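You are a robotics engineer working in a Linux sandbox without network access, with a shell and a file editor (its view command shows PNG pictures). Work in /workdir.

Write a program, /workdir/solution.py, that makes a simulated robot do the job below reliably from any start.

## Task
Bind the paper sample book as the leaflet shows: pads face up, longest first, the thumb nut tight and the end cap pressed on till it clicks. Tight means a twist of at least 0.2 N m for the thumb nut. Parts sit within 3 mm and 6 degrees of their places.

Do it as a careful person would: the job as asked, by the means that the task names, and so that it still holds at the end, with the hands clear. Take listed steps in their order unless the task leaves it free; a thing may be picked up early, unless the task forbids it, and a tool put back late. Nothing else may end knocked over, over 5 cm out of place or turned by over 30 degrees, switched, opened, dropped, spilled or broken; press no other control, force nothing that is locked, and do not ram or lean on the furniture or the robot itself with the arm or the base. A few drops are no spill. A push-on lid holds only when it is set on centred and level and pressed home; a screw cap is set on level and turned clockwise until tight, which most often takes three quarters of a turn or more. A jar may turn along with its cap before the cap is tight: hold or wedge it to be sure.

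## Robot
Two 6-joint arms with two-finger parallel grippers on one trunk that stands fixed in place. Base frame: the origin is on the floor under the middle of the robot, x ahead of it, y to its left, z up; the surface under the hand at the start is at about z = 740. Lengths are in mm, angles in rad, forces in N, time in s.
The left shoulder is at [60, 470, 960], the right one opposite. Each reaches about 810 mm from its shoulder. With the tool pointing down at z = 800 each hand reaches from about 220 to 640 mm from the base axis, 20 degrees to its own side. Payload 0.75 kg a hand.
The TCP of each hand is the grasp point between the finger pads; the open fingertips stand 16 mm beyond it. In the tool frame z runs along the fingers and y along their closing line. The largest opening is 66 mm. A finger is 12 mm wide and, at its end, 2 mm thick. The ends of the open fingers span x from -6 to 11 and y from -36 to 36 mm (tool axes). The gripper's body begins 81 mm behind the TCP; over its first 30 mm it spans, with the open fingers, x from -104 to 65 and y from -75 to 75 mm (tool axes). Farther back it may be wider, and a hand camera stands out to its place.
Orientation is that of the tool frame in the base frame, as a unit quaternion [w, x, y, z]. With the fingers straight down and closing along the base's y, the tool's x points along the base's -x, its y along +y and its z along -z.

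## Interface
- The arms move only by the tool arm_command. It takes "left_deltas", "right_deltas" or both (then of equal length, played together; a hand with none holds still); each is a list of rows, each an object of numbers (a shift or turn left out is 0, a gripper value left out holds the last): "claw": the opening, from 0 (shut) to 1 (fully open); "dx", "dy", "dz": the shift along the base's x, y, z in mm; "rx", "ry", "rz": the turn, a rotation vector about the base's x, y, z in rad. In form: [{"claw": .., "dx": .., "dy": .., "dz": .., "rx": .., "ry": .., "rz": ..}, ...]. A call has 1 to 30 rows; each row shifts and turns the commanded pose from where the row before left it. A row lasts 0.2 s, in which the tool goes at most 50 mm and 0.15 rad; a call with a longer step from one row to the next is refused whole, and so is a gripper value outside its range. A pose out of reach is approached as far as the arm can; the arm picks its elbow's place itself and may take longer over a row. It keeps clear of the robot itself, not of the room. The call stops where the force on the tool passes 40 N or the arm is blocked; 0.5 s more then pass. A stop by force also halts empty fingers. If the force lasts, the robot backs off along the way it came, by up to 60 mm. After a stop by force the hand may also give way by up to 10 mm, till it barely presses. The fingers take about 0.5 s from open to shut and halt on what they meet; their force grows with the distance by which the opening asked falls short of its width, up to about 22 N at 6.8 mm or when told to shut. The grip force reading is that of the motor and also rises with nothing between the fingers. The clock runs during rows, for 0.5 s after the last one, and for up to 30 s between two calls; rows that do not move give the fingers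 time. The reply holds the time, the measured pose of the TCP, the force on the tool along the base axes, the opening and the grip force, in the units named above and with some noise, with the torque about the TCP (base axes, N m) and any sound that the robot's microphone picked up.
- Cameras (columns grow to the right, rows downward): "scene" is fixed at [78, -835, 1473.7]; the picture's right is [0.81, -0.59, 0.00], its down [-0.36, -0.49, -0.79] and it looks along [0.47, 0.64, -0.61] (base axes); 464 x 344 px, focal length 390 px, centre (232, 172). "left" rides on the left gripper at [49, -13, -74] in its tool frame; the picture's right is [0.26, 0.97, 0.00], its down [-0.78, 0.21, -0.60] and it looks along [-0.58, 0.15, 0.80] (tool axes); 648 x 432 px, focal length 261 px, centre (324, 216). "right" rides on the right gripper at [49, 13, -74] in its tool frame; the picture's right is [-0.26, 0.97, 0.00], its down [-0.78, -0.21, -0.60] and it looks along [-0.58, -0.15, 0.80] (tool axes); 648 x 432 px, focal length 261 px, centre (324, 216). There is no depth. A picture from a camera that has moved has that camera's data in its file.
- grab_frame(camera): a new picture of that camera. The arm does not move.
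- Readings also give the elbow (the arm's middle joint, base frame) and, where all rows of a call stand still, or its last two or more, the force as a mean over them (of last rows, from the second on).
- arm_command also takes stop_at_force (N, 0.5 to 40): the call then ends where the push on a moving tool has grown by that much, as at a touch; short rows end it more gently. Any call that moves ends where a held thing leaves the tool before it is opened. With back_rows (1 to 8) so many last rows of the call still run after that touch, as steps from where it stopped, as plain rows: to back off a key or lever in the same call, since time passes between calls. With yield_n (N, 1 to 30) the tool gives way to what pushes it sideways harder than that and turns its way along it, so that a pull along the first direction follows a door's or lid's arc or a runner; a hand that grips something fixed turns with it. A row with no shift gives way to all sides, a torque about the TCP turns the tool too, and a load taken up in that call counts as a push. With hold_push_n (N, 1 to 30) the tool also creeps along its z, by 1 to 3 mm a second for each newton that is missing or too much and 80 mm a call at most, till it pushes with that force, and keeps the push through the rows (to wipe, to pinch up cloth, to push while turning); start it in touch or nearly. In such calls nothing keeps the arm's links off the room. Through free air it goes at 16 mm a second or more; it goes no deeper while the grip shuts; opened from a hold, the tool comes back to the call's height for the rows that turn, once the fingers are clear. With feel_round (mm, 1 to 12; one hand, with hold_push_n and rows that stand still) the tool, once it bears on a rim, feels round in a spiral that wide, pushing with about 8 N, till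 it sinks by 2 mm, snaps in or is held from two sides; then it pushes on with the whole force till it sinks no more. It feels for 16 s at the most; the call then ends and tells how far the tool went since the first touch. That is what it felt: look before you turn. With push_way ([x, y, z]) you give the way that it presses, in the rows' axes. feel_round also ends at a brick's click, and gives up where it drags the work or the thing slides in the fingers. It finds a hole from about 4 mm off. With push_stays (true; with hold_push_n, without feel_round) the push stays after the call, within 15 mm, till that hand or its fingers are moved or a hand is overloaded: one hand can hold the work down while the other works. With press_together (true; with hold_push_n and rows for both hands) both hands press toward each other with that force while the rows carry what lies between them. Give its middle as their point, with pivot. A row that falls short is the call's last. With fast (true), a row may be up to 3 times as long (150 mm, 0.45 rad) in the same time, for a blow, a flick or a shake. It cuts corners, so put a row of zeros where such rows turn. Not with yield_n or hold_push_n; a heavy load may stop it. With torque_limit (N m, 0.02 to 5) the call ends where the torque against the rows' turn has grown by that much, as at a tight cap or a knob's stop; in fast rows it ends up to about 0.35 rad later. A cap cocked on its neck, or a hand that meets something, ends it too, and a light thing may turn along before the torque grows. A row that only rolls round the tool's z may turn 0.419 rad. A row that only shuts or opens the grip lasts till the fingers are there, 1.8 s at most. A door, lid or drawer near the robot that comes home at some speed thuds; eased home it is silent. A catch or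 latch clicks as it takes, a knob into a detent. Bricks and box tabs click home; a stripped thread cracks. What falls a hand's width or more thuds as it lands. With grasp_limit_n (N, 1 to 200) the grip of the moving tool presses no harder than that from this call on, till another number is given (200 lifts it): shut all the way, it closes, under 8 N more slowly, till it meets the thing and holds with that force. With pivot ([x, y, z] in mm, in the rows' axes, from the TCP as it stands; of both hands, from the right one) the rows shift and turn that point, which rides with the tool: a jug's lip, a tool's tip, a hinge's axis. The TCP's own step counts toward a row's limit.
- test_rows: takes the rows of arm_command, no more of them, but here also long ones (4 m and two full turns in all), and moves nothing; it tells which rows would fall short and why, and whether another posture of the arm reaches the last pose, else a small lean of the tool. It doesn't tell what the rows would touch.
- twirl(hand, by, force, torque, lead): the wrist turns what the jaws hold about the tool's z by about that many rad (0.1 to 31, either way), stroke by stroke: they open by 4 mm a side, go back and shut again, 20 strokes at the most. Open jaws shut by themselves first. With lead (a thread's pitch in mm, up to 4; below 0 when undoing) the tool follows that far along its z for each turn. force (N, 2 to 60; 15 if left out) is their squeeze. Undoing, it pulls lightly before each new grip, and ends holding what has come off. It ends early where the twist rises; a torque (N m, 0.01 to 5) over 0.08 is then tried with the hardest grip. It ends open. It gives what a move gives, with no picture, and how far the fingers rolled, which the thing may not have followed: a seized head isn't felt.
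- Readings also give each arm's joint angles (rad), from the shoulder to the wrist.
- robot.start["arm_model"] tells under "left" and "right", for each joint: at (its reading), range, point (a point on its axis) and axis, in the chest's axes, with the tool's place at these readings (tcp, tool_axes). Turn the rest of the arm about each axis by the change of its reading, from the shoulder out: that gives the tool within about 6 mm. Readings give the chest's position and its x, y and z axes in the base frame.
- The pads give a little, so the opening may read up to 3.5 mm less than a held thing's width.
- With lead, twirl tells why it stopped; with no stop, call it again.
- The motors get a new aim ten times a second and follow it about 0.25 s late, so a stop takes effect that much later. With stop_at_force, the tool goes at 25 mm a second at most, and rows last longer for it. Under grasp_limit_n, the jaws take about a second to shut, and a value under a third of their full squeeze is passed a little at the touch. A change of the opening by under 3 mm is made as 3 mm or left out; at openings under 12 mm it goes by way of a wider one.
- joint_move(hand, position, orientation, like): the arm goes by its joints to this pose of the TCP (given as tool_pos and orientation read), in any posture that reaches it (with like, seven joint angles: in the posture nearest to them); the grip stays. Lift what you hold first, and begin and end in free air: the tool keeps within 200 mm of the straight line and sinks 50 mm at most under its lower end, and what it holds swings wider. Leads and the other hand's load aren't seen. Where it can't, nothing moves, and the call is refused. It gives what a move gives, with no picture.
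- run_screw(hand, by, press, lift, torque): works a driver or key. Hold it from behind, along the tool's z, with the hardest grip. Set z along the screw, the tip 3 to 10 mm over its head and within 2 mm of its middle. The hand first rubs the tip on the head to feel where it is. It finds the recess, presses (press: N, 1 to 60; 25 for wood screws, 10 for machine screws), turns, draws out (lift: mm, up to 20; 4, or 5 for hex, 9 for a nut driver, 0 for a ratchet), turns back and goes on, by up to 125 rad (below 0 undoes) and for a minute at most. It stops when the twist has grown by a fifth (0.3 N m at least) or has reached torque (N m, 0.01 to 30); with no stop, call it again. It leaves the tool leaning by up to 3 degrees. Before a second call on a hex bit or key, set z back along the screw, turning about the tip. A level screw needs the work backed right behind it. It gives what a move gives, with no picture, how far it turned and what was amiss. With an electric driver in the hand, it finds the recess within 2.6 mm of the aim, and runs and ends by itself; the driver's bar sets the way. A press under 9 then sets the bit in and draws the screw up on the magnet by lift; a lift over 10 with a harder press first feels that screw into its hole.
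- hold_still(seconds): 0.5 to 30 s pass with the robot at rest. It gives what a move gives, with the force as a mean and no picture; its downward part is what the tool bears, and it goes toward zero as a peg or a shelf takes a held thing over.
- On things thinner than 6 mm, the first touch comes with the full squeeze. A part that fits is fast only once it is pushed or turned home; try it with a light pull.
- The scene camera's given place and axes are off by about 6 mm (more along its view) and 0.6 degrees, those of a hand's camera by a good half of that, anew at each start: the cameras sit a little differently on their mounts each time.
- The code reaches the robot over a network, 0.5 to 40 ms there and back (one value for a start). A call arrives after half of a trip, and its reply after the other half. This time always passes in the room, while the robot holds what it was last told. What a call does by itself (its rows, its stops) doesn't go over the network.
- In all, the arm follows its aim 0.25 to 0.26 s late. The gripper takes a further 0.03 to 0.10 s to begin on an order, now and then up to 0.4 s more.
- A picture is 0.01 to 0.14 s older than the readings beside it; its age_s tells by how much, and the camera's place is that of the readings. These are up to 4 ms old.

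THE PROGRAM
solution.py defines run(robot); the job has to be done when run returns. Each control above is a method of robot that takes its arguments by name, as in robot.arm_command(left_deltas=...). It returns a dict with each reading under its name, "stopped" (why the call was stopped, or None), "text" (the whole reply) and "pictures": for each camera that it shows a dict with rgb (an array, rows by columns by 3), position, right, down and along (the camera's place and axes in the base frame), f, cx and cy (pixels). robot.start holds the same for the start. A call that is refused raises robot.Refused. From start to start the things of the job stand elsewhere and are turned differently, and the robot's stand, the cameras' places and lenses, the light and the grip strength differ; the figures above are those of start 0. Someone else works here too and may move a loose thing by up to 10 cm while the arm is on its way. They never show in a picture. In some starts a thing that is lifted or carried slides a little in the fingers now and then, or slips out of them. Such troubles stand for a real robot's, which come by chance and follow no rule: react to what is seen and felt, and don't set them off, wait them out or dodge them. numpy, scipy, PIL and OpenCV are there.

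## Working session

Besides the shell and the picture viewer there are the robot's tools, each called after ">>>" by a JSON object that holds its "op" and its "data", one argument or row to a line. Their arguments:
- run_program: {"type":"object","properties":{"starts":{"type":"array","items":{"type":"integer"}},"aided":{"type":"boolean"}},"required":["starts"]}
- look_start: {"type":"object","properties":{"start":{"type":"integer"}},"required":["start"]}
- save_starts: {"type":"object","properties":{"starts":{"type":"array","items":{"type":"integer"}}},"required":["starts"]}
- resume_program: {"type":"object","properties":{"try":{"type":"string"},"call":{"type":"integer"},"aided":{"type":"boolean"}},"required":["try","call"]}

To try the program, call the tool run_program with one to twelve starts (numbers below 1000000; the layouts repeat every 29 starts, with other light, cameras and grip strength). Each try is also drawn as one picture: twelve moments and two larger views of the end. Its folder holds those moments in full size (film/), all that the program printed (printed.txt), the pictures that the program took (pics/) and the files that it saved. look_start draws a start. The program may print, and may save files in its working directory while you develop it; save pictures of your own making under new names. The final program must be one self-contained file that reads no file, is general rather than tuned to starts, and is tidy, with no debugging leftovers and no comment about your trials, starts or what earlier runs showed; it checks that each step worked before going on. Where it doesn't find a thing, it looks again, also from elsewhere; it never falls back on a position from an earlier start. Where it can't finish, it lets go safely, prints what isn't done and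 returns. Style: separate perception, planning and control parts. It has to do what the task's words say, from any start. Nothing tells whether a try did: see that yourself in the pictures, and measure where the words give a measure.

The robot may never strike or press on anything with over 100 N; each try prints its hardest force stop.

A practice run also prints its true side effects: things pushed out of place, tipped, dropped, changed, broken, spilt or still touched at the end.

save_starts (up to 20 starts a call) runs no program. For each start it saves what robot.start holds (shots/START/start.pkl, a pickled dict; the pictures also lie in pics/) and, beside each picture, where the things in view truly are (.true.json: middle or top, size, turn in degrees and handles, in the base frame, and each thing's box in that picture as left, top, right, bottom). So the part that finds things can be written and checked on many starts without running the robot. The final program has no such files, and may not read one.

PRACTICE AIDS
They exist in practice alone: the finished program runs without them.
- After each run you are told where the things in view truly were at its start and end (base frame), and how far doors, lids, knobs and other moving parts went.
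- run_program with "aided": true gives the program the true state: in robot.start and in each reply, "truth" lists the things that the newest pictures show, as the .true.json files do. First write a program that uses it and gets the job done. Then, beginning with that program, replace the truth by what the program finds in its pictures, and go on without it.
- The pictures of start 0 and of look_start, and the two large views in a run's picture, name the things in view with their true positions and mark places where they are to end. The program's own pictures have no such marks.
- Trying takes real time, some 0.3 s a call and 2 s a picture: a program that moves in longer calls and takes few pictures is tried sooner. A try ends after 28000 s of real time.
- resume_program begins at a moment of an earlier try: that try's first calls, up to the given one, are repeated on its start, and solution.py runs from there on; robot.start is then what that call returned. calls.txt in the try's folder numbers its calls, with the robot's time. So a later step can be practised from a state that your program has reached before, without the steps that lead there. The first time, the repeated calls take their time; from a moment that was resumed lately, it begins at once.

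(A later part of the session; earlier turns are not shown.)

View /workdir/v/m.png

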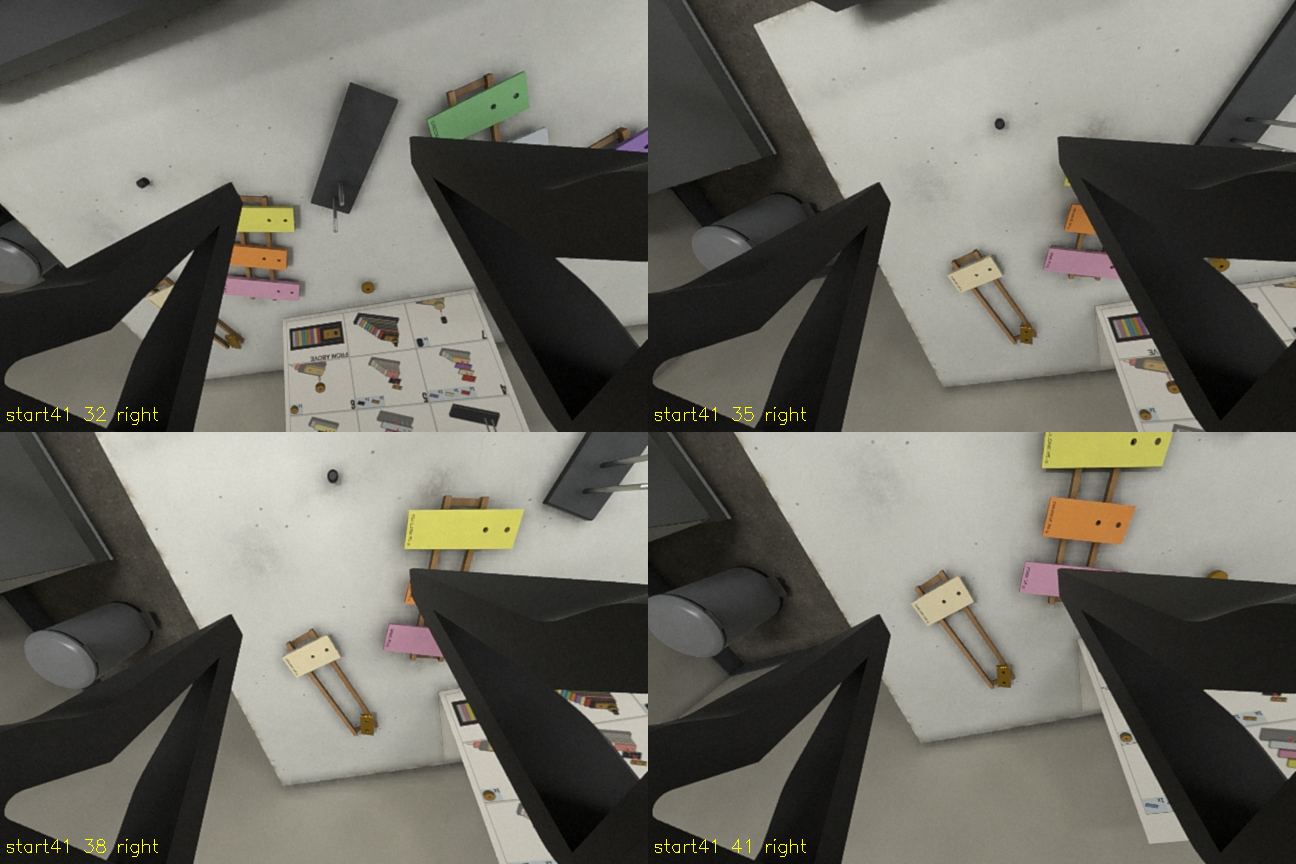

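```bash
cd /workdir; ls; ls dev; wc -l src/*; df -h /workdir | tail -1; cat src/p10_geometry.py src/p20_things.py
```

```text
__pycache__
dev
mk.sh
old
pics
runs
shots
solution.py
src
start0
v
a1.py
a10.py
a11.py
a12.py
a2.py
a3.py
a4.py
a5.py
a6.py
a7.py
a8.py
a9.py
ba.py
c1.py
c2.py
cal_006_start0.pkl
cal_006_start5.pkl
e1.py
e2.py
e3.py
e4.py
e5.py
e6.py
e7.py
ed.py
ev.py
ev2.py
ev3.py
ex.py
f1.py
f2.py
finger.pkl
g1.py
g2.py
g3.py
g4.py
gal.py
gal2.py
h1.py
h2.py
h3.py
h4.py
h5.py
k1.py
kin0.py
lab.py
lab2.py
lab3.py
lib.py
m1.py
m2.py
m3.py
mkset.py
mont.py
n1.py
n2.py
n3.py
n4.py
n5.py
nn.sh
o0.txt
o1.py
o5.txt
pl.py
r1.py
r2.py
r3.py
r5.py
raw.py
reach.py
rec.py
replay.py
show.py
sm.py
sw.py
sw2.py
t0.py
t0e.py
t1.py
t10.py
t2.py
t3.py
t3o.py
t4.py
t5.py
t6.py
t7.py
t8.py
t9.py
trace.py
truths.py
vis0.py
w1.py
w2.py
wp.py
x1.py
x2.py
x3.py
x4.py
x5.py
x6.py
x7.py
x_tumble.py
xlib.py
   178 src/p10_geometry.py
   205 src/p20_things.py
   379 src/p30_perception.py
   118 src/p40_world.py
   131 src/p45_eyes.py
   423 src/p50_planning.py
   175 src/p60_control.py
   529 src/p70_task.py
  2138 total
/dev/vda        252G   15G   68G  18% /
"""Binds the paper sample book: pads, cover and clamp plate on the posts, then nut and end cap."""

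import copy
from contextlib import suppress
from dataclasses import dataclass
from itertools import product

import cv2
import numpy as np
from scipy.spatial.transform import Rotation

# =============================================================================
# Geometry.  Lengths in mm, angles in rad, poses as 4 x 4 matrices.
# =============================================================================

UP = np.array([0.0, 0.0, 1.0])


def rotation(vector):
    return cv2.Rodrigues(np.array(vector, float))[0]


def pose(turn=None, place=(0.0, 0.0, 0.0)):
    T = np.eye(4)
    if turn is not None:
        T[:3, :3] = turn
    T[:3, 3] = place
    return T


def shift(x=0.0, y=0.0, z=0.0):
    return pose(None, (x, y, z))


def spin(axis, angle):
    """Turn(s) about coordinate axis 0, 1 or 2; angle may be an array."""
    angle = np.asarray(angle, float)
    T = np.zeros(angle.shape + (4, 4))
    i, j = (axis + 1) % 3, (axis + 2) % 3
    T[..., axis, axis] = T[..., 3, 3] = 1.0
    T[..., i, i] = T[..., j, j] = np.cos(angle)
    T[..., j, i] = np.sin(angle)
    T[..., i, j] = -T[..., j, i]
    return T


def level(x, y, z, yaw):
    return shift(x, y, z) @ spin(2, yaw)


def from_axes(axes, place):
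    """Pose from three axes that are only nearly orthonormal."""
    u, _, vt = np.linalg.svd(np.transpose(axes))
    return pose(u @ vt, place)


def inverse(T):
    out = np.zeros_like(T)
    R = np.swapaxes(T[..., :3, :3], -1, -2)
    out[..., :3, :3] = R
    out[..., :3, 3] = -(R @ T[..., :3, 3:])[..., 0]
    out[..., 3, 3] = 1.0
    return out


def carry(T, points):
    return points @ T[:3, :3].T + T[:3, 3]


def heading(T):
    return np.arctan2(T[..., 1, 0], T[..., 0, 0])


def slope(T):
    """Angle between a pose's z axis and the vertical."""
    return float(np.arccos(np.clip(T[2, 2], -1.0, 1.0)))


def wrap(angle):
    return (angle + np.pi) % (2 * np.pi) - np.pi


def length(v):
    return np.linalg.norm(v, axis=-1)


def unit(v):
    return v / np.maximum(length(v), 1e-9)[..., None]


def difference(A, B):
    """Shift and rotation vector, in the base's axes, that take pose B to pose A."""
    turn = Rotation.from_matrix(A[:3, :3] @ B[:3, :3].T).as_rotvec()
    return np.r_[A[:3, 3] - B[:3, 3], turn]


def nudged(T, step):
    """Inverse of difference: pose T shifted and turned in the base's axes."""
    return pose(rotation(step[3:]) @ T[:3, :3], T[:3, 3] + step[:3])


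def blend(A, B, share):
    return nudged(A, difference(B, A) * share)


class Chain:
    """Kinematics of one arm: waist, shoulder, elbow and a roll-pitch-roll wrist.

    Joint angles are those of the right arm; the left arm's readings are mirrored into them.
    """

    JOINTS = [0, 1, 3, 4, 5, 6]
    AXES = (2, 1, 1, 2, 1, 2)

    def __init__(self, model, chest):
        points = np.array(model["point"])[self.JOINTS] + chest[2] * UP
        mirror = np.sign(model["axis"][0][2])
        self.signs = np.array([mirror, 1, 1, mirror, 1, mirror])
        self.limits = np.array(model["range"])[self.JOINTS]
        self.zero = np.zeros(6)
        self.base = shift(*points[1])
        upper = points[2] - points[1]
        self.upper = length(upper)
        self.fore = length(points[4] - points[2])
        self.hand = shift(z=length(model["tcp"] + chest[2] * UP - points[4]))
        at = self.angles(model["at"])
        self.crook = np.arctan2(upper[0] * np.cos(at[0]) + upper[1] * np.sin(at[0]), upper[2]) - at[1]

    def angles(self, reading):
        return np.array(reading)[self.JOINTS] * self.signs

    def reading(self, q):
        return np.insert(q * self.signs, 2, 0.0).tolist()

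    def corrected(self, errors):
        """This arm with errors in its joints' zeros, its base, its links and its hand."""
        other = copy.copy(self)
        other.zero = errors[:6]
        other.base = nudged(self.base, errors[6:12])
        other.upper, other.fore = self.upper + errors[12], self.fore + errors[13]
        other.hand = self.hand @ nudged(np.eye(4), errors[14:20] + errors[20:26])
        return other

    def frames(self, q):
        """Frames of the six joints and of the tool."""
        links = [np.eye(4)] * 6
        links[2] = shift(self.upper * np.sin(self.crook), 0.0, self.upper * np.cos(self.crook))
        links[3] = shift(z=self.fore)
        T, out = self.base, []
        for link, axis, angle in zip(links, self.AXES, q + self.zero):
            T = T @ link @ spin(axis, angle)
            out.append(T)
        return out + [T @ self.hand]

    def tool(self, q):
        return self.frames(q)[-1]

    def jacobian(self, q):
        frames = self.frames(q)
        axes = np.array([F[:3, k] for F, k in zip(frames, self.AXES)])
        levers = frames[-1][:3, 3] - np.array([F[:3, 3] for F in frames[:6]])
        return np.vstack([np.cross(axes, levers).T, axes.T])

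    def solve(self, T):
        """Elbow-up joint angles for tool pose(s) T, and how much reach (mm) is left over."""
        T = inverse(self.base) @ T @ inverse(self.hand)
        wrist = T[..., :3, 3]
        a, b = self.upper, self.fore
        span = np.clip(length(wrist), 50.0, a + b - 0.01)
        bend = np.arccos((span * span - a * a - b * b) / (2 * a * b))
        lift = np.arctan2(b * np.sin(bend), a + b * np.cos(bend))
        waist = np.arctan2(wrist[..., 1], wrist[..., 0])
        shoulder = np.arctan2(length(wrist[..., :2]), wrist[..., 2]) - lift - self.crook
        elbow = bend + self.crook
        W = inverse(spin(2, waist) @ spin(1, shoulder + elbow)) @ T
        q = np.stack([waist, shoulder, elbow, np.arctan2(W[..., 1, 2], W[..., 0, 2]),
                      np.arccos(np.clip(W[..., 2, 2], -1, 1)), np.arctan2(W[..., 2, 1], -W[..., 2, 0])], axis=-1)
        return wrap(q - self.zero), a + b - length(wrist)


# =============================================================================
# The things of the job, as the leaflet shows them.  A part's frame lies on its
# underside at its first hole, with x toward its far end.  The stand's frame
# lies on its base at the tall post, so a bound part is just raised from there.
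# =============================================================================

TABLE = 740.0
REST = TABLE + 12.0
POST_PITCH = 28.0
BASE = 14.0
TALL_POST = 100.0
SHORT_POST = 73.0
WORK_AREA = np.array([[212.0, -760.0], [810.0, 540.0]])


@dataclass(frozen=True)
class Colour:
    """Log ratios red/green and green/blue and a range of brightness, all relative to the table's."""
    red: float
    yellow: float
    spread: float
    darkest: float = 0.15
    lightest: float = 4.0
    also: tuple = ()  # other looks of the same stuff

    def likeness(self, rgb, least_spread=0.0):
        red, green, blue = np.moveaxis(rgb + 0.024, -1, 0)
        off = np.hypot(np.log(red / green) - self.red, np.log(green / blue) - self.yellow) / max(self.spread, least_spread)
        light = (red + green + blue) / 3
        like = 1.0 / (1.0 + off ** 4 + (self.darkest / light) ** 8 + (light / self.lightest) ** 8)
        return np.max([like] + [look.likeness(rgb) for look in self.also], axis=0)


BLACK = Colour(0.0, 0.0, 0.25, 0.0, 0.5)
CHARCOAL = Colour(0.0, 0.0, 0.25, 0.07, 0.5)
BRASS = Colour(0.26, 1.05, 0.28, 0.1, also=(Colour(0.1, 0.6, 0.45, 1.05),))  # it may glint
TURNED_BRASS = Colour(0.27, 1.4, 0.3, 0.08, also=(BRASS, Colour(0.2, 0.6, 0.16, 0.1), Colour(0.0, 0.5, 0.25, 0.7)))
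STEEL = Colour(0.0, 0.0, 0.2, 0.1)
WOOD = Colour(0.24, 0.3, 0.12, 0.12)
BARE = Colour(0.0, 0.0, 0.06, 0.42)


class Solid:
    """An upright prism on the x axis: a box, or a rod where no width is given."""

    def __init__(self, colour, back, front, bottom, top, width=None, bevel=0.0, knurl=0.0, trust=1.0):
        self.colour, self.round, self.bevel, self.knurl = colour, width is None, bevel, knurl
        half = (front - back if self.round else width) / 2
        self.low, self.high = np.array([back, -half, bottom]), np.array([front, half, top])
        self.middle = (self.low + self.high) / 2
        if self.round:
            self.normals = circle(int(np.clip(4 * half, 16, 53)))
            self.rim = self.middle * [1, 1, 0] + half * self.normals
            self.weights = np.full(len(self.rim), trust)
        else:
            corners = np.array([[back, -half, 0], [front, -half, 0], [front, half, 0], [back, half, 0]])
            sides = [np.linspace(a, b, int(length(b - a) / 3) + 4)[1:-1] for a, b in zip(corners, np.roll(corners, -1, 0))]
            self.rim = np.vstack(sides)
            counts = np.array([len(side) for side in sides])
            self.normals = np.repeat([[0.0, -1, 0], [1, 0, 0], [0, 1, 0], [-1, 0, 0]], counts, axis=0)
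            self.weights = trust * np.repeat(np.minimum(1.0, 18.0 / counts), counts)  # a side's samples share errors

    def skin(self):
        """Points that stand for it as an obstacle: its top, and the axis of a tall one."""
        axis = np.linspace(self.middle * [1, 1, 0], self.middle * [1, 1, 0] + self.high[2] * UP, 12)
        if self.round:
            return np.vstack([self.rim[::2] + self.high[2] * UP, axis])
        xs, ys = (np.linspace(a, b, int((b - a) / 9) + 2) for a, b in zip(self.low[:2], self.high[:2]))
        return np.array(list(product(xs, ys, [self.high[2]])))

    def hull(self):
        top = self.rim + self.high[2] * UP
        return np.vstack([self.rim + self.low[2] * UP, top - self.bevel * UP, top - self.bevel * self.normals])

    def outside(self, points):
        """How far points lie outside this solid's box."""
        return np.maximum(self.low - points, points - self.high).max(axis=-1)

    def hides(self, eye, points):
        """Which points lie behind or in this solid's box, seen from the eye."""
        way = points - eye
        way = np.where(np.abs(way) < 1e-6, 1e-6, way)
        a, b = (self.low - eye) / way, (self.high - eye) / way
        enter, leave = np.minimum(a, b).max(axis=1), np.maximum(a, b).min(axis=1)
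        return (enter < leave) & (enter < 1.0 - 1.0 / length(way)) & (leave > 0.0)


def circle(count):
    angles = np.arange(count) * 2 * np.pi / count
    return np.c_[np.cos(angles), np.sin(angles), np.zeros(count)]


@dataclass
class Emblem:
    """What marks one face of a part: a bend in brightness across three rows of points, at one of several places."""
    rows: np.ndarray  # place, row, point, coordinate
    least: float
    on_top: bool


@dataclass(eq=False)
class Thing:
    name: str
    solids: list
    holes: tuple = ()
    bore: float = 3.45
    emblem: Emblem = None
    blind: bool = False  # its hole is open only at the underside

    @property
    def labelled(self):
        return self.emblem is not None and self.emblem.on_top

    @property
    def body(self):
        return self.solids[0]

    @property
    def is_stand(self):
        return self.name == STAND.name

    @property
    def size(self):
        return self.body.high - self.body.low

    def twin(self, T, like):
        """Of the poses in which a round or symmetric thing looks as at T, the one nearest to another."""
        turn = heading(inverse(T) @ like)
        if not self.body.round:
            turn = np.pi * np.round(turn / np.pi)
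        return T @ shift(self.body.middle[0]) @ spin(2, turn) @ shift(-self.body.middle[0])

    def hull(self):
        return np.vstack([solid.hull() for solid in self.solids])

    def face(self, eye):
        """Points on the plain part of the face that it shows to an eye."""
        body = self.body
        z = np.clip(eye[2], body.low[2] + 1.0, body.high[2] - 1.0)
        if body.round:
            return 0.6 * body.rim + z * UP
        xs = np.arange(body.low[0] + 4.0, body.high[0] - (14.0 if self.labelled else 3.0), 6.0)
        return np.array([[x, y * body.high[1], z] for x in xs for y in (-0.85, -0.5, 0.5, 0.85)])

    def mouths(self, eye):
        """The middles of the holes that an eye looks into."""
        steep = unit(eye - self.body.middle)[2]
        shown = steep < -0.3 or steep > 0.3 and not self.blind
        return [np.array([x, 0.0, self.body.high[2] * (steep > 0.0)]) for x in self.holes if shown]

    def stances(self):
        """Turns about its middle into the ways in which it may lie after a fall, the right way first."""
        if self.body.round:
            tilts = (np.pi / 2, 2.43) if self.body.bevel else (np.pi / 2,)
            turns = [np.eye(4), spin(0, np.pi)] + [spin(2, k * np.pi / 6) @ spin(1, tilt) for tilt in tilts for k in range(12)]
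        else:
            tilts = [np.eye(4)] + [spin(axis, angle) for axis in (0, 1) for angle in (0.35, -0.35, 0.8, -0.8)]
            turns = [tilt @ spin(0, over) for tilt in tilts for over in (0.0, np.pi)[:1 + self.labelled]]
        turns = [shift(*self.body.middle) @ turn @ shift(*-self.body.middle) for turn in turns]
        return [shift(z=-carry(turn, self.hull())[:, 2].min()) @ turn for turn in turns]


def slab(name, colour, long, width=48.0, thick=7.0, labelled=True):
    end = long - 14.0
    rows = np.array([[[(end - x, y0 + y, 0.0) for y in range(0, 20, 2)] for x in (5.5, 14.0, 22.5)] for y0 in (-16, -2)])
    lettering = Emblem(rows, 0.026, True) if labelled else None
    return Thing(name, [Solid(colour, -14.0, end, 0.0, thick, width)], (0.0, POST_PITCH), emblem=lettering)


STAND = Thing("stand", [Solid(BLACK, -24.9, 165.4, -BASE, 0.0, 69.7, bevel=0.5),
                        Solid(STEEL, -3.0, 3.0, 0.0, TALL_POST, bevel=0.1),
                        Solid(STEEL, POST_PITCH - 3.0, POST_PITCH + 3.0, 0.0, SHORT_POST, bevel=0.1)])
PLATE = slab("clamp plate", BRASS, 56.0, 26.0, 6.0, labelled=False)
SLABS = [slab("white pad", Colour(-0.018, -0.064, 0.037, 0.5), 168.0),
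         slab("pink pad", Colour(0.28, -0.18, 0.13), 157.0),
         slab("yellow pad", Colour(0.01, 0.64, 0.17), 146.0),
         slab("blue pad", Colour(-0.24, -0.28, 0.15), 135.0),
         slab("green pad", Colour(-0.32, 0.32, 0.14), 124.0),
         slab("orange pad", Colour(0.40, 0.64, 0.17), 113.0),
         slab("purple pad", Colour(0.21, -0.44, 0.14), 102.0),
         slab("cream pad", Colour(0.05, 0.155, 0.07, 0.5), 91.0),
         slab("red pad", Colour(0.89, 0.04, 0.25, 0.1), 80.0),
         slab("cover board", BLACK, 70.0, thick=5.0),
         PLATE]
BOSS = Emblem(np.array([[(radius + step) * arc for step in (-1.5, 0.0, 1.5)]
                        for radius in (6.5, 7.5, 8.5, 9.5) for arc in np.split(circle(36), 12)]), 0.17, False)
NUT = Thing("thumb nut", [Solid(TURNED_BRASS, -13.25, 13.25, 4.5, 14.0, knurl=0.4),
                          Solid(TURNED_BRASS, -7.25, 7.25, 0.0, 4.5)], (0.0,), bore=3.0, emblem=BOSS)
CAP = Thing("end cap", [Solid(CHARCOAL, -7.5, 7.5, 0.0, 16.0, bevel=3.0)], (0.0,), bore=3.0, blind=True)
POST = Thing("post", [Solid(STEEL, -3.0, 3.0, 0.0, 26.0)])  # the piece by which the stand is dragged
PARTS = SLABS + [NUT, CAP]
THINGS = [STAND] + PARTS
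SEATS = dict(zip(SLABS + [NUT], np.cumsum([0.0] + [part.size[2] for part in SLABS])))
SEATS[CAP] = TALL_POST - 9.0
THREAD_START = SEATS[NUT] + 6.0  # the nut slides down the post this far
LOAD = len(STAND.solids)  # which of a loaded stand's solids is the uppermost part


def loaded_stand(top):
    """The stand as it looks with a part uppermost; that part has some play on the posts."""
    (back, _, _), (front, half, thick) = top.body.low, top.body.high
    solid = Solid(top.body.colour, back, front, SEATS[top], SEATS[top] + thick, 2 * half, trust=0.15)
    return Thing(STAND.name, STAND.solids + [solid])
```

```bash
cd /workdir; cat src/p30_perception.py src/p40_world.py
```

```text
# =============================================================================
# Perception: pictures of the hand cameras, and things fitted to their edges.
# =============================================================================

# Silhouette of a finger in the tool frame (y counts outward from the jaw's face):
# start, end, outward direction and number of samples of each straight piece.
FINGER_OUTLINE = [((7.65, 2.2, 15.8), (16.6, 21.0, -28.0), (1.0, 0.0, 0.0), 24),
                  ((6.5, 0.08, 15.5), (0.0, -0.07, 15.2), (0.0, -1.0, 0.2), 6),
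                  ((-2.2, 0.08, 14.5), (-22.2, 5.65, -40.56), (-1.0, 0.0, 0.0), 24)]
FINGERTIP = np.array([2.5, 0.0, 15.5])
EDGE_NOISE = 0.7  # px, with room for errors that neighbouring samples share
OUTLINE, FOOT, CREASE, HOLE = range(4)


@dataclass
class Edges:
    """Samples of a thing's edges in its own frame."""
    points: np.ndarray
    tangents: np.ndarray
    outward: np.ndarray
    kinds: np.ndarray
    solids: np.ndarray
    weights: np.ndarray

    @staticmethod
    def joined(pieces):
        def column(k, shape):
            return np.concatenate([np.broadcast_to(p[k], (len(p[0]),) + shape) for p in pieces])
        return Edges(*(column(k, (3,) if k < 3 else ()) for k in range(6)))

    @property
    def outline(self):
        return (self.kinds <= FOOT) & ((self.solids == 0) | (self.solids == LOAD))

    def only(self, which):
        return Edges(*(column[which] for column in vars(self).values()))


def edges_of(thing, eye, focal):
    """The edges that a thing shows to an eye, which is given in the thing's frame."""
    pieces = []
    for k, solid in enumerate(thing.solids):
        normals, tangents = solid.normals, np.cross(UP, solid.normals)
        beside = solid.low[2] < eye[2] < solid.high[2]
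        for z, way in ((solid.high[2], UP), (solid.low[2], -UP)):
            if k > 0 and (solid.middle - thing.body.middle) @ way < 0.0:
                continue  # this end is joined to the body
            rim = solid.rim + z * UP
            facing = ((eye - rim) * normals).sum(axis=1)
            side_pixels = (solid.high[2] - solid.low[2]) * facing * focal / ((eye - rim) ** 2).sum(axis=1)
            far, near, wide = facing <= 0, facing > 0, (side_pixels > 3.5) & (solid.bevel == 0.0)
            shown = (eye[2] - z) * way[2] > 0.0
            if way[2] > 0.0:
                inner = ((eye - rim) * (normals + UP)).sum(axis=1) * facing > 0.0  # which edge of the bevel stands out
                rim -= solid.bevel * np.where(inner[:, None], normals, UP)
            if shown:
                pieces += [(rim[far], tangents[far], normals[far], OUTLINE, k, solid.weights[far]),
                           (rim[wide], tangents[wide], normals[wide], CREASE, k, 0.5 * solid.weights[wide])]
            else:
                kind, trust = (OUTLINE, 1.0) if beside else (FOOT, 0.2)
                pieces.append((rim[near], tangents[near], way, kind, k, trust * solid.weights[near]))
        if solid.round:
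            heights = np.arange(solid.low[2] + 1.5, solid.high[2] - solid.bevel, 2.5)
            for sign in (1.0, -1.0):
                side = sign * unit(np.cross(UP, eye - solid.middle))
                flank = solid.middle * [1, 1, 0] + solid.high[1] * side + heights[:, None] * UP
                pieces.append((flank, UP, side, OUTLINE, k, min(1.0, 15.0 / len(flank))))
    ring = circle(16)
    pieces += [(thing.bore * ring + mouth, np.cross(UP, ring), -ring, HOLE, 0, 1.0) for mouth in thing.mouths(eye)]
    edges = Edges.joined(pieces)
    lettering = thing.labelled & (edges.points[:, 0] > thing.body.high[0] - 1.0) & (edges.kinds == CREASE)
    return edges.only(~lettering & ((edges.solids == 0) | ~thing.body.hides(eye, edges.points)))


def finger_edges(opening):
    pieces = []
    for mirror in (np.array([1.0, 1.0, 1.0]), np.array([1.0, -1.0, 1.0])):
        for start, end, outward, count in FINGER_OUTLINE:
            points = np.linspace(start, end, count + 4)[2:-2] + [0.0, opening / 2, 0.0]
            pieces.append((points * mirror, unit(np.subtract(end, start)) * mirror, outward * mirror, OUTLINE, 0, 1.0))
    return Edges.joined(pieces)


class View:
    """What a hand camera at a given pose can see."""

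    def __init__(self, shot, camera):
        self.camera = camera
        self.focal = shot["f"]
        self.centre = np.array([shot["cx"], shot["cy"]]) - 0.5
        self.clear = np.zeros(shot["rgb"].shape[:2], np.uint8)
        self.clear[4:-4, 4:-4] = 1

    @property
    def eye(self):
        return self.camera[:3, 3]

    def project(self, points):
        seen = carry(inverse(self.camera), points)
        return self.focal * seen[..., :2] / np.maximum(seen[..., 2:], 1.0) + self.centre

    def cast(self, pixels, z):
        """Where the pixels' rays meet the level z."""
        rays = np.c_[(pixels - self.centre) / self.focal, np.ones(len(pixels))] @ self.camera[:3, :3].T
        return self.eye + rays * ((z - self.eye[2]) / np.minimum(rays[:, 2:], -0.02))

    def mask_fingers(self, tool, opening):
        (tip, top, _, _), _, (corner, bottom, _, _) = FINGER_OUTLINE
        outline = np.array([np.add(top, 0.55 * np.subtract(top, tip)), tip, corner, bottom]) + [0.0, opening / 2, 0.0]
        hidden = np.zeros_like(self.clear)
        for mirror in (1.0, -1.0):
            pixels = self.project(carry(tool, outline * [1.0, mirror, 1.0]))
            beyond = [pixels[-1] + [0, 500], pixels[0] + [0, 900]]
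            cv2.fillPoly(hidden, [np.vstack([pixels, beyond]).round().astype(np.int32)], 1)
        self.clear &= 1 - cv2.dilate(hidden, np.ones((7, 7), np.uint8))

    def shows(self, points, others=()):
        """Which points are in the picture and not behind the fingers or other (thing, pose) pairs."""
        pixels = np.clip(self.project(points).round(), 0, np.array(self.clear.shape[::-1]) - 1).astype(int)
        shown = self.clear[pixels[:, 1], pixels[:, 0]] > 0
        for thing, T in others:
            own = inverse(T)
            for solid in thing.solids:
                shown &= ~solid.hides(carry(own, self.eye), carry(own, points))
        return shown

    def edges(self, thing, T, screens):
        """The edges of a thing at T that are in view, and their share of its outline."""
        edges = edges_of(thing, carry(inverse(T), self.eye), self.focal)
        shown = self.shows(carry(T, edges.points), screens(T))
        return edges.only(shown), shown[edges.outline].mean()

    def normals(self, edges, T):
        """The edges' pixels, and the outward normals there."""
        at = self.project(carry(T, edges.points))
        across = unit(self.project(carry(T, edges.points + 0.2 * edges.tangents)) - at)[:, ::-1] * [1.0, -1.0]
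        outward = self.project(carry(T, edges.points + 0.2 * edges.outward)) - at
        return at, across * np.sign((outward * across).sum(axis=1))[:, None]

    def sensitivity(self, points, normals, T):
        """How far edge points move along their normals in the picture as the pose T is nudged."""
        seen = carry(inverse(self.camera), points)
        depth = np.maximum(seen[:, 2:], 1.0)
        slopes = np.c_[normals, -(normals * seen[:, :2]).sum(axis=1, keepdims=True) / depth] * self.focal / depth
        slopes = slopes @ self.camera[:3, :3].T
        return np.c_[slopes, np.cross(points - T[:3, 3], slopes)]

    def doubt(self, thing, T, screens):
        """How poorly this view would place a level thing at T, or the stand's tall post's tip, in mm."""
        edges, share = self.edges(thing, T, screens)
        centre = T @ shift(z=TALL_POST * thing.is_stand)
        J = self.sensitivity(carry(T, edges.points), self.normals(edges, T)[1], centre)
        weights = edges.weights * np.where(edges.solids > 0, 0.3, 1.0) / EDGE_NOISE ** 2
        prior = np.diag(np.array([10.0, 10.0, 2.0, 0.015, 0.015, 0.001 if thing.body.round else 0.1]) ** -2.0)
        spread = np.diag(np.linalg.inv(J.T @ (J * weights[:, None]) + prior))
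        return np.sqrt(spread[:2].sum() + 0.1 * spread[2] + 30.0 ** 2 * spread[5]) + 0.5 * (1.0 - share) ** 2


class Picture(View):
    """A hand camera's picture, scaled so that the bare table reads 1 in each channel."""

    def __init__(self, shot, camera, white):
        super().__init__(shot, camera)
        self.image = cv2.GaussianBlur(shot["rgb"].astype(np.float32), (0, 0), 0.6) / white

    def balance(self):
        """Scales the picture by the table's colour in it, where enough of that shows; gives the factor."""
        pixels = np.argwhere(self.clear[::4, ::4])[:, ::-1] * 4
        spots = self.cast(pixels, TABLE)[:, :2]
        pixels = pixels[((spots > WORK_AREA[0] + 50) & (spots < WORK_AREA[1] - 130)).all(axis=1)]
        if self.eye[2] < TABLE + 260.0 or len(pixels) < 1500:
            return np.ones(3, np.float32)
        colours = self.image[pixels[:, 1], pixels[:, 0]]
        light = colours.mean(axis=1)
        table = np.median(colours[light > 0.7 * np.percentile(light, 90)], axis=0)
        self.image /= table
        return table

    def colours(self, pixels):
        grid = pixels.reshape(len(pixels), -1, 2).astype(np.float32)
        found = cv2.remap(self.image, grid, None, cv2.INTER_LINEAR, borderMode=cv2.BORDER_REPLICATE)
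        return found.reshape(pixels.shape[:-1] + (3,))

    def trace(self, edges, colours, T, reach):
        """Looks across each edge for a change of colour: normals, places along them, and which were found."""
        at, across = self.normals(edges, T)
        steps = np.arange(-reach - 2.5, reach + 2.51, 0.5)
        line = at[:, None] + steps[:, None] * across[:, None]
        along = across[:, ::-1] * [1.0, -1.0] * np.where(edges.kinds == HOLE, 0.3, 1.0)[:, None]
        profile = sum(self.colours(line + k * along[:, None]) for k in (-1, 0, 1)) / 3
        like = np.zeros(profile.shape[:2])
        for k, colour in enumerate(colours):
            like[edges.solids == k] = colour.likeness(profile[edges.solids == k])
        change = length(profile[:, 2:] - profile[:, :-2])
        before, peak, after = change[:, 2:-4], change[:, 3:-3], change[:, 4:-2]
        inside, outside = like[:, :-8], like[:, 8:] * (edges.kinds <= FOOT)[:, None]
        steps = steps[4:-4]
        merit = (np.minimum(peak, 0.15) * ((peak >= before) & (peak > after)) * (0.05 + inside) * (1.0 - 0.7 * outside)
                 * np.exp(-0.5 * (steps / reach) ** 2))
        best = np.arange(len(at)), merit.argmax(axis=1)
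        bend = np.minimum((before - 2 * peak + after)[best], -1e-6)
        offsets = steps[best[1]] + np.clip(0.25 * (before - after)[best] / bend, -0.25, 0.25)
        return across, (at * across).sum(axis=1) + offsets, (merit[best] > 0.004) & (peak[best] > 0.02)

    def align(self, edges_at, colours, guess, prior, reaches, ragged=0.0):
        """Moves a pose, of which a guess and its information are given, till its edges lie on the picture's."""
        T = guess
        for reach in reaches:
            edges = edges_at(T)
            if len(edges.points) < 8:
                return None
            normals, places, found = self.trace(edges, colours, T, reach)
            for scale in np.maximum(0.35 + ragged, reach * np.array([0.4, 0.25, 0.15, 0.1])):
                points = carry(T, edges.points)
                misses = places - (self.project(points) * normals).sum(axis=1)
                J = self.sensitivity(points, normals, T)
                weights = found * edges.weights / (1.0 + (misses / scale) ** 2) / max(EDGE_NOISE, 2 * scale) ** 2
                information = J.T @ (J * weights[:, None])
                pull = J.T @ (weights * misses)
                step = np.linalg.solve(information + prior, pull - prior @ difference(T, guess))
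                T = nudged(T, step)
        matched = found & (np.abs(misses) < np.where((edges.kinds == FOOT) | (edges.solids == LOAD), 1.9, 0.9) + ragged)
        return Sighting(T, information, pull - information @ step, edges, matched)

    def fit(self, thing, guess, spread, screens, axes=np.eye(3)):
        """Fits a thing within a spread, in the given axes, of a guess; screens gives what may hide it at a pose."""
        slack = 1.5 * min(12.0, max(spread[:3])) + 0.4 * max(spread[3:]) * thing.size[0] * (not thing.body.round)
        scale = self.focal / length(guess[:3, 3] - self.eye)
        reach, ragged = np.clip(slack * scale, 3.0, 18.0), thing.body.knurl * scale
        reaches = [r for r in (reach, reach / 2, reach / 4) if r >= 3.0] + [2.0 + ragged] * 2
        colours = [solid.colour for solid in thing.solids]
        root = np.kron(np.eye(2), axes) / spread
        sighting = self.align(lambda T: self.edges(thing, T, screens)[0], colours, guess, root @ root.T, reaches, ragged)
        return sighting and self.judge(thing, sighting, screens)

    def judge(self, thing, sighting, screens):
        """Rates a fit by its outline, its colour, and its holes or posts."""
        body, edges, T = thing.body, sighting.edges, sighting.pose
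        others, eye = screens(T), carry(inverse(T), self.eye)
        face = carry(T, thing.face(eye))
        face = face[np.all([self.shows(face + 2.5 * way, others) for way in circle(4)], axis=0)]
        if edges.outline.sum() < 8 or len(face) < 3 * (not thing.is_stand):
            return None
        fill = body.colour.likeness(self.colours(self.project(face)), 0.055).mean() if len(face) > 2 else 1.0
        rim = edges.only(edges.outline & (edges.solids == 0))
        around = carry(T, rim.points) + 5.0 * self.normals(rim, T)[1] @ self.camera[:3, :2].T
        around = around[self.shows(around, others)]
        sighting.spill = body.colour.likeness(self.colours(self.project(around))).mean() if len(around) > 2 else 0.0
        sighting.share = self.edges(thing, T, screens)[1]
        matched, ends = sighting.matched[edges.outline], np.abs(edges.tangents[edges.outline, 1]) > 0.5
        sides = [matched[side].mean() for side in (ends, ~ends) if side.sum() >= 6 and not body.round]
        sighting.score = (matched.mean() + min(sides, default=matched.mean())) / 2 * min(1.0, fill / 0.8)
        marks = [sighting.matched[edges.solids > 0].mean()] if thing.is_stand and (edges.solids > 0).sum() >= 10 else []
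        for mouth in thing.mouths(eye):
            spots = carry(T, np.vstack([1.5 * circle(4), 6.0 * circle(8)]) + mouth)
            if self.shows(spots[:4], others).all():
                colours = np.log(self.colours(self.project(spots)) + 0.03)
                marks.append(min(1.0, np.median(length(colours[:4] - np.median(colours[4:], axis=0))) / 0.6))
        sighting.marks = (sighting.score * (1.0 - sighting.spill)) ** 3 if thing.blind else min(marks, default=0.5 * body.round)
        sighting.side = self.side_check(thing, T, others) if thing.emblem else 0
        return sighting

    def side_check(self, thing, T, others):
        """Whether the face in view is the one that a thing at T shows: 1 if so, -1 if not, 0 if that can't be told."""
        emblem, body = thing.emblem, thing.body
        steep = unit(carry(inverse(T), self.eye) - body.middle)[2]
        rows = carry(T, emblem.rows + (body.high if steep > 0.0 else body.low)[2] * UP)
        rows = rows[self.shows(rows.reshape(-1, 3), others).reshape(len(rows), -1).all(axis=1)]
        if abs(steep) < 0.55 or len(rows) < len(emblem.rows) / 2:
            return 0
        light = np.log(self.colours(self.project(rows)).mean(axis=-1) + 0.03).mean(axis=-1)
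        marked = np.abs(light @ [1.0, -2.0, 1.0]).max() > emblem.least
        return 1 if marked == ((steep > 0.0) == emblem.on_top) else -1

    def guesses(self, thing, body, purity):
        """Rough poses for a thing, from the patches that have the colour of one of its solids."""
        size = body.high - body.low
        z = TABLE + BASE if thing.is_stand else TABLE if body.round else (TABLE + REST) / 2
        mask = ((body.colour.likeness(cv2.blur(self.image, (3, 3))) > purity) & self.clear).astype(np.uint8)
        mask = cv2.morphologyEx(mask, cv2.MORPH_OPEN, np.ones((3, 3), np.uint8))
        for contour in cv2.findContours(mask, cv2.RETR_EXTERNAL, cv2.CHAIN_APPROX_NONE)[0]:
            spots = self.cast(contour[:, 0], z + body.low[2] + 0.7 * size[2])[:, :2].astype(np.float32)
            centre, sides, angle = cv2.minAreaRect(spots)
            filled = cv2.contourArea(cv2.convexHull(spots)) / size[:2].prod()
            if not (0.22 < filled < 2.5 and (WORK_AREA[0] < centre).all() and (centre < WORK_AREA[1]).all()):
                continue
            for quarter in range(1 if body.round else 4):
                slack = size[:2] - (sides[::-1] if quarter % 2 else sides)
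                if (slack < -10.0 - 0.25 * size[:2] - body.round * size[2]).any():
                    continue
                middle = level(*centre, z, np.radians(angle) + quarter * np.pi / 2)
                for dx, dy in product(*([0.0] if gap < 12.0 else [-gap / 2, gap / 2] for gap in slack)):
                    yield middle @ shift(dx - body.middle[0], dy)

    def search(self, thing, screens, share, fallen):
        """The best sure sighting of a thing, with that share of it in view, anywhere in the picture."""
        stances = thing.stances() if fallen else [np.eye(4)]
        spread = [14.0, 14.0, 20.0] + [0.2 if fallen or thing is PLATE else 0.05] * 2 + [0.08]
        if fallen and thing.body.round:
            spread = [6.0, 6.0, 8.0, 0.02, 0.02, 0.2]
        for purity, body in product((0.5, 0.9, 0.2), thing.solids[:1] + thing.solids[LOAD:]):
            sure = []
            for guess in (place @ stance for place in self.guesses(thing, body, purity) for stance in stances):
                if self.edges(thing, guess, screens)[1] > share - 0.15:
                    sighting = self.fit(thing, guess, spread, screens)
                    if sighting and sighting.sure and sighting.share > share and abs(sighting.pose[2, 3] - guess[2, 3]) < 45.0:
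                        sure.append(sighting)
            if sure:
                return max(sure, key=lambda sighting: sighting.merit)
        return None

    def rails(self):
        """Points on the wooden rests in the picture."""
        wood = cv2.erode(((WOOD.likeness(cv2.blur(self.image, (3, 3))) > 0.5) & self.clear).astype(np.uint8), None)
        spots = self.cast(np.argwhere(wood[::2, ::2])[:, ::-1] * 2, REST - 1.0)
        return np.unique(np.round(spots / 3.0) * 3.0, axis=0) * [1, 1, 0] + REST * UP

    def fit_fingers(self, tool, opening):
        edges = finger_edges(opening)
        return self.align(lambda T: edges.only(self.shows(carry(T, edges.points))), [BLACK], tool,
                          np.diag(np.repeat([3.0, 0.006], 3) ** -2.0), (45, 30, 15, 8, 4, 2, 2))


@dataclass
class Sighting:
    pose: np.ndarray
    information: np.ndarray  # what the edges alone tell about the pose
    pull: np.ndarray  # which way they would move it still
    edges: Edges
    matched: np.ndarray
    share: float = 0.0  # of its outline that is in view
    score: float = 0.0  # for its outline and its colour
    spill: float = 0.0  # how much of its colour there is outside it
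    marks: float = 0.0  # for its holes or posts
    side: int = 0  # for which way up it is

    @property
    def merit(self):
        merit = self.score * (0.3 + 0.7 * self.marks) * (1.0 - self.spill) * (0.5 + 0.5 * self.matched.mean())
        return merit if self.side >= 0 else 0.4 * merit

    @property
    def fair(self):
        """Good enough for a thing that was expected there."""
        return self.score > 0.55 and self.share > 0.12

    @property
    def sure(self):
        return self.score * (1.0 - self.spill) > 0.55 and self.share > 0.3 and self.marks > 0.45


class Floor:
    """A map of where the table has been seen bare."""

    CELL = 4.0

    def __init__(self):
        xs, ys = (np.arange(a - 60.0, b, self.CELL) for a, b in WORK_AREA.T)
        self.cells = np.stack(np.broadcast_arrays(xs[:, None], ys[None], TABLE), axis=-1)
        self.bare = np.zeros(self.cells.shape[:2], np.uint8)
        self.seen_from = np.full(self.bare.shape, 620.0)

    def note(self, picture):
        distance = length(self.cells - picture.eye)
        better = picture.shows(self.cells.reshape(-1, 3)).reshape(distance.shape) & (distance < self.seen_from)
        self.bare[better] = BARE.likeness(picture.colours(picture.project(self.cells)))[better] > 0.4
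        self.seen_from[better] = distance[better]

    def index(self, points):
        cell = ((points[..., :2] - self.cells[0, 0, :2]) / self.CELL).round().astype(int)
        return tuple(np.clip(cell[..., k], 0, self.bare.shape[k] - 1) for k in (0, 1))

    def room(self, points, obstacles):
        """Distance from each point to the nearest place that is not bare or holds an obstacle."""
        free = cv2.medianBlur(self.bare, 3)
        free[self.index(obstacles)] = 0
        return self.CELL * cv2.distanceTransform(free, cv2.DIST_L2, 5)[self.index(points)]


class World:
    """Where the things are and how the arms truly stand: one Kalman filter, fed with sightings.

    Each arm has the errors of Chain.corrected; the last six change as the arm moves about.
    """

    ARM_SPREAD = np.array([0.02, 0.03, 0.03, 0.05, 0.03, 0.07] + [4.0] * 3 + [0.012, 0.012, 0.0] + [2.0] * 2
                          + [0.4] * 3 + [0.002] * 3 + [0.45] * 3 + [0.003] * 3)
    UNKNOWN = np.array([60.0] * 3 + [0.6] * 3)
    MODEL_ERROR = np.array([0.1] * 3 + [0.0015] * 3)
    BLUR = 0.003  # rad by which a thing may look too big or too small, and so too near or too far

    def __init__(self, chains):
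        self.nominal = chains
        self.errors = {hand: np.zeros(26) for hand in chains}
        self.mounts = {}
        self.postures = {}
        self.poses = {}
        self.fallen = set()  # parts that may lie any way up
        self.floors = {**dict.fromkeys(PARTS, TABLE), **dict.fromkeys(SLABS[:-1], REST), STAND: TABLE + BASE}  # the likeliest
        self.slots = {hand: np.arange(26) + 26 * k for k, hand in enumerate(chains)}
        self.slots.update({thing: np.arange(6) + 26 * len(chains) + 6 * k for k, thing in enumerate(THINGS)})
        self.P = np.diag(np.r_[np.tile(self.ARM_SPREAD, len(chains)), np.tile(self.UNKNOWN, len(THINGS))] ** 2)

    def chain(self, hand):
        return self.nominal[hand].corrected(self.errors[hand])

    def camera(self, hand):
        return self.chain(hand).tool(self.postures[hand]) @ self.mounts[hand]

    def moved(self, hand, q):
        """The arm looks from a new posture: what was learned about the last spot fades."""
        keep = np.exp(-length(q - self.postures.get(hand, q)) / 0.8 - 0.03)
        self.postures[hand] = q
        local = self.slots[hand][20:]
        self.errors[hand][20:] *= keep
        self.P[local] *= keep
        self.P[:, local] *= keep
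        self.P[local, local] += (1.0 - keep ** 2) * self.ARM_SPREAD[20:] ** 2

    def put(self, thing, T, spread):
        """Starts anew with a thing at about this pose."""
        slot = self.slots[thing]
        self.poses[thing] = T
        self.P[slot], self.P[:, slot] = 0.0, 0.0
        self.P[slot, slot] = np.square(spread)

    def loosen(self, thing, spread):
        slot = self.slots[thing]
        self.P[slot, slot] += np.square(spread)

    def forget(self, thing):
        self.poses.pop(thing, None)

    def dependence(self, hand, thing, T):
        """How the pose in which a thing appears to the camera depends on the filter's state."""
        q = self.postures[hand]
        held = inverse(self.chain(hand).tool(q)) @ T
        H = np.zeros((6, len(self.P)))
        H[:, self.slots[thing]] = np.eye(6)
        for column, step in zip(self.slots[hand], np.eye(26) * 1e-4):
            H[:, column] = -1e4 * difference(self.nominal[hand].corrected(self.errors[hand] + step).tool(q) @ held, T)
        return H

    def spread(self, hand, thing):
        H = self.dependence(hand, thing, self.poses[thing])
        return np.sqrt(np.diag(H @ self.P @ H.T))

    def correct(self, H, surprise, R, gate=np.inf):
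        """A Kalman step, unless the surprise is beyond the gate."""
        S = H @ self.P @ H.T + R
        if surprise @ np.linalg.solve(S, surprise) > gate:
            return False
        gain = np.linalg.solve(S, H @ self.P).T
        step = gain @ surprise
        self.P -= gain @ H @ self.P
        self.P = (self.P + self.P.T) / 2
        for hand in self.errors:
            self.errors[hand] += step[self.slots[hand]]
        for thing in self.poses:
            self.poses[thing] = nudged(self.poses[thing], step[self.slots[thing]])
        return True

    def observe(self, hand, thing, sighting):
        """Takes in a sighting; where it contradicts what was known, the thing has moved."""
        noise = np.linalg.inv(sighting.information + np.diag(self.UNKNOWN ** -2.0))
        R = noise + np.diag(self.MODEL_ERROR ** 2)
        H = self.dependence(hand, thing, sighting.pose)
        seen = sighting.pose
        ray = carry(seen, thing.body.middle) - self.camera(hand)[:3, 3]
        R[:3, :3] += np.outer(ray, ray) * (ray @ ray) * self.BLUR ** 2 / thing.size[:2].prod()
        if thing in self.poses and (thing.body.round or thing is PLATE):
            self.poses[thing] = thing.twin(self.poses[thing], seen)
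        if thing not in self.poses or not self.correct(
                H, difference(seen, self.poses[thing]) + noise @ sighting.pull, R, 45.0):
            own = self.slots[hand]  # or else the arm is not quite as thought
            self.P[own, own] += (thing in self.poses) * (np.repeat([0.1, 0.0, 2.0], [14, 6, 6]) * self.ARM_SPREAD) ** 2
            self.put(thing, seen, self.UNKNOWN)
            self.correct(H, noise @ sighting.pull, R)
        for known in self.poses:
            self.settle(known)

    def settle(self, thing):
        """A thing that may well lie level on the table or on a rest does so, and the stand always."""
        slot, rows = self.slots[thing], np.eye(len(self.P))
        gate = np.inf if thing is STAND else 14.0
        axis = self.poses[thing][:3, 2]
        rest = unit(axis * [1, 1, 0]) if thing.body.round and abs(axis[2]) < 0.7 else np.sign(axis[2]) * UP
        if self.P[slot[3], slot[3]] > 0.002 ** 2:
            if not self.correct(rows[slot[3:5]], np.cross(axis, rest)[:2], np.eye(2) * 0.001 ** 2, gate):
                return
        floor, unsure = self.floors[thing], thing is PLATE or thing in self.fallen
        for z, doubt in ((floor, 2.5 if unsure else np.inf), (TABLE + REST - floor, 1.0)):
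            if 0.2 ** 2 < self.P[slot[2], slot[2]] < doubt ** 2:
                foot = carry(self.poses[thing], thing.hull())[:, 2].min() if rest[2] < 1.0 else self.poses[thing][2, 3]
                self.correct(rows[slot[2:3]], np.array([z - foot]), np.eye(1) * 0.15 ** 2, gate)
```

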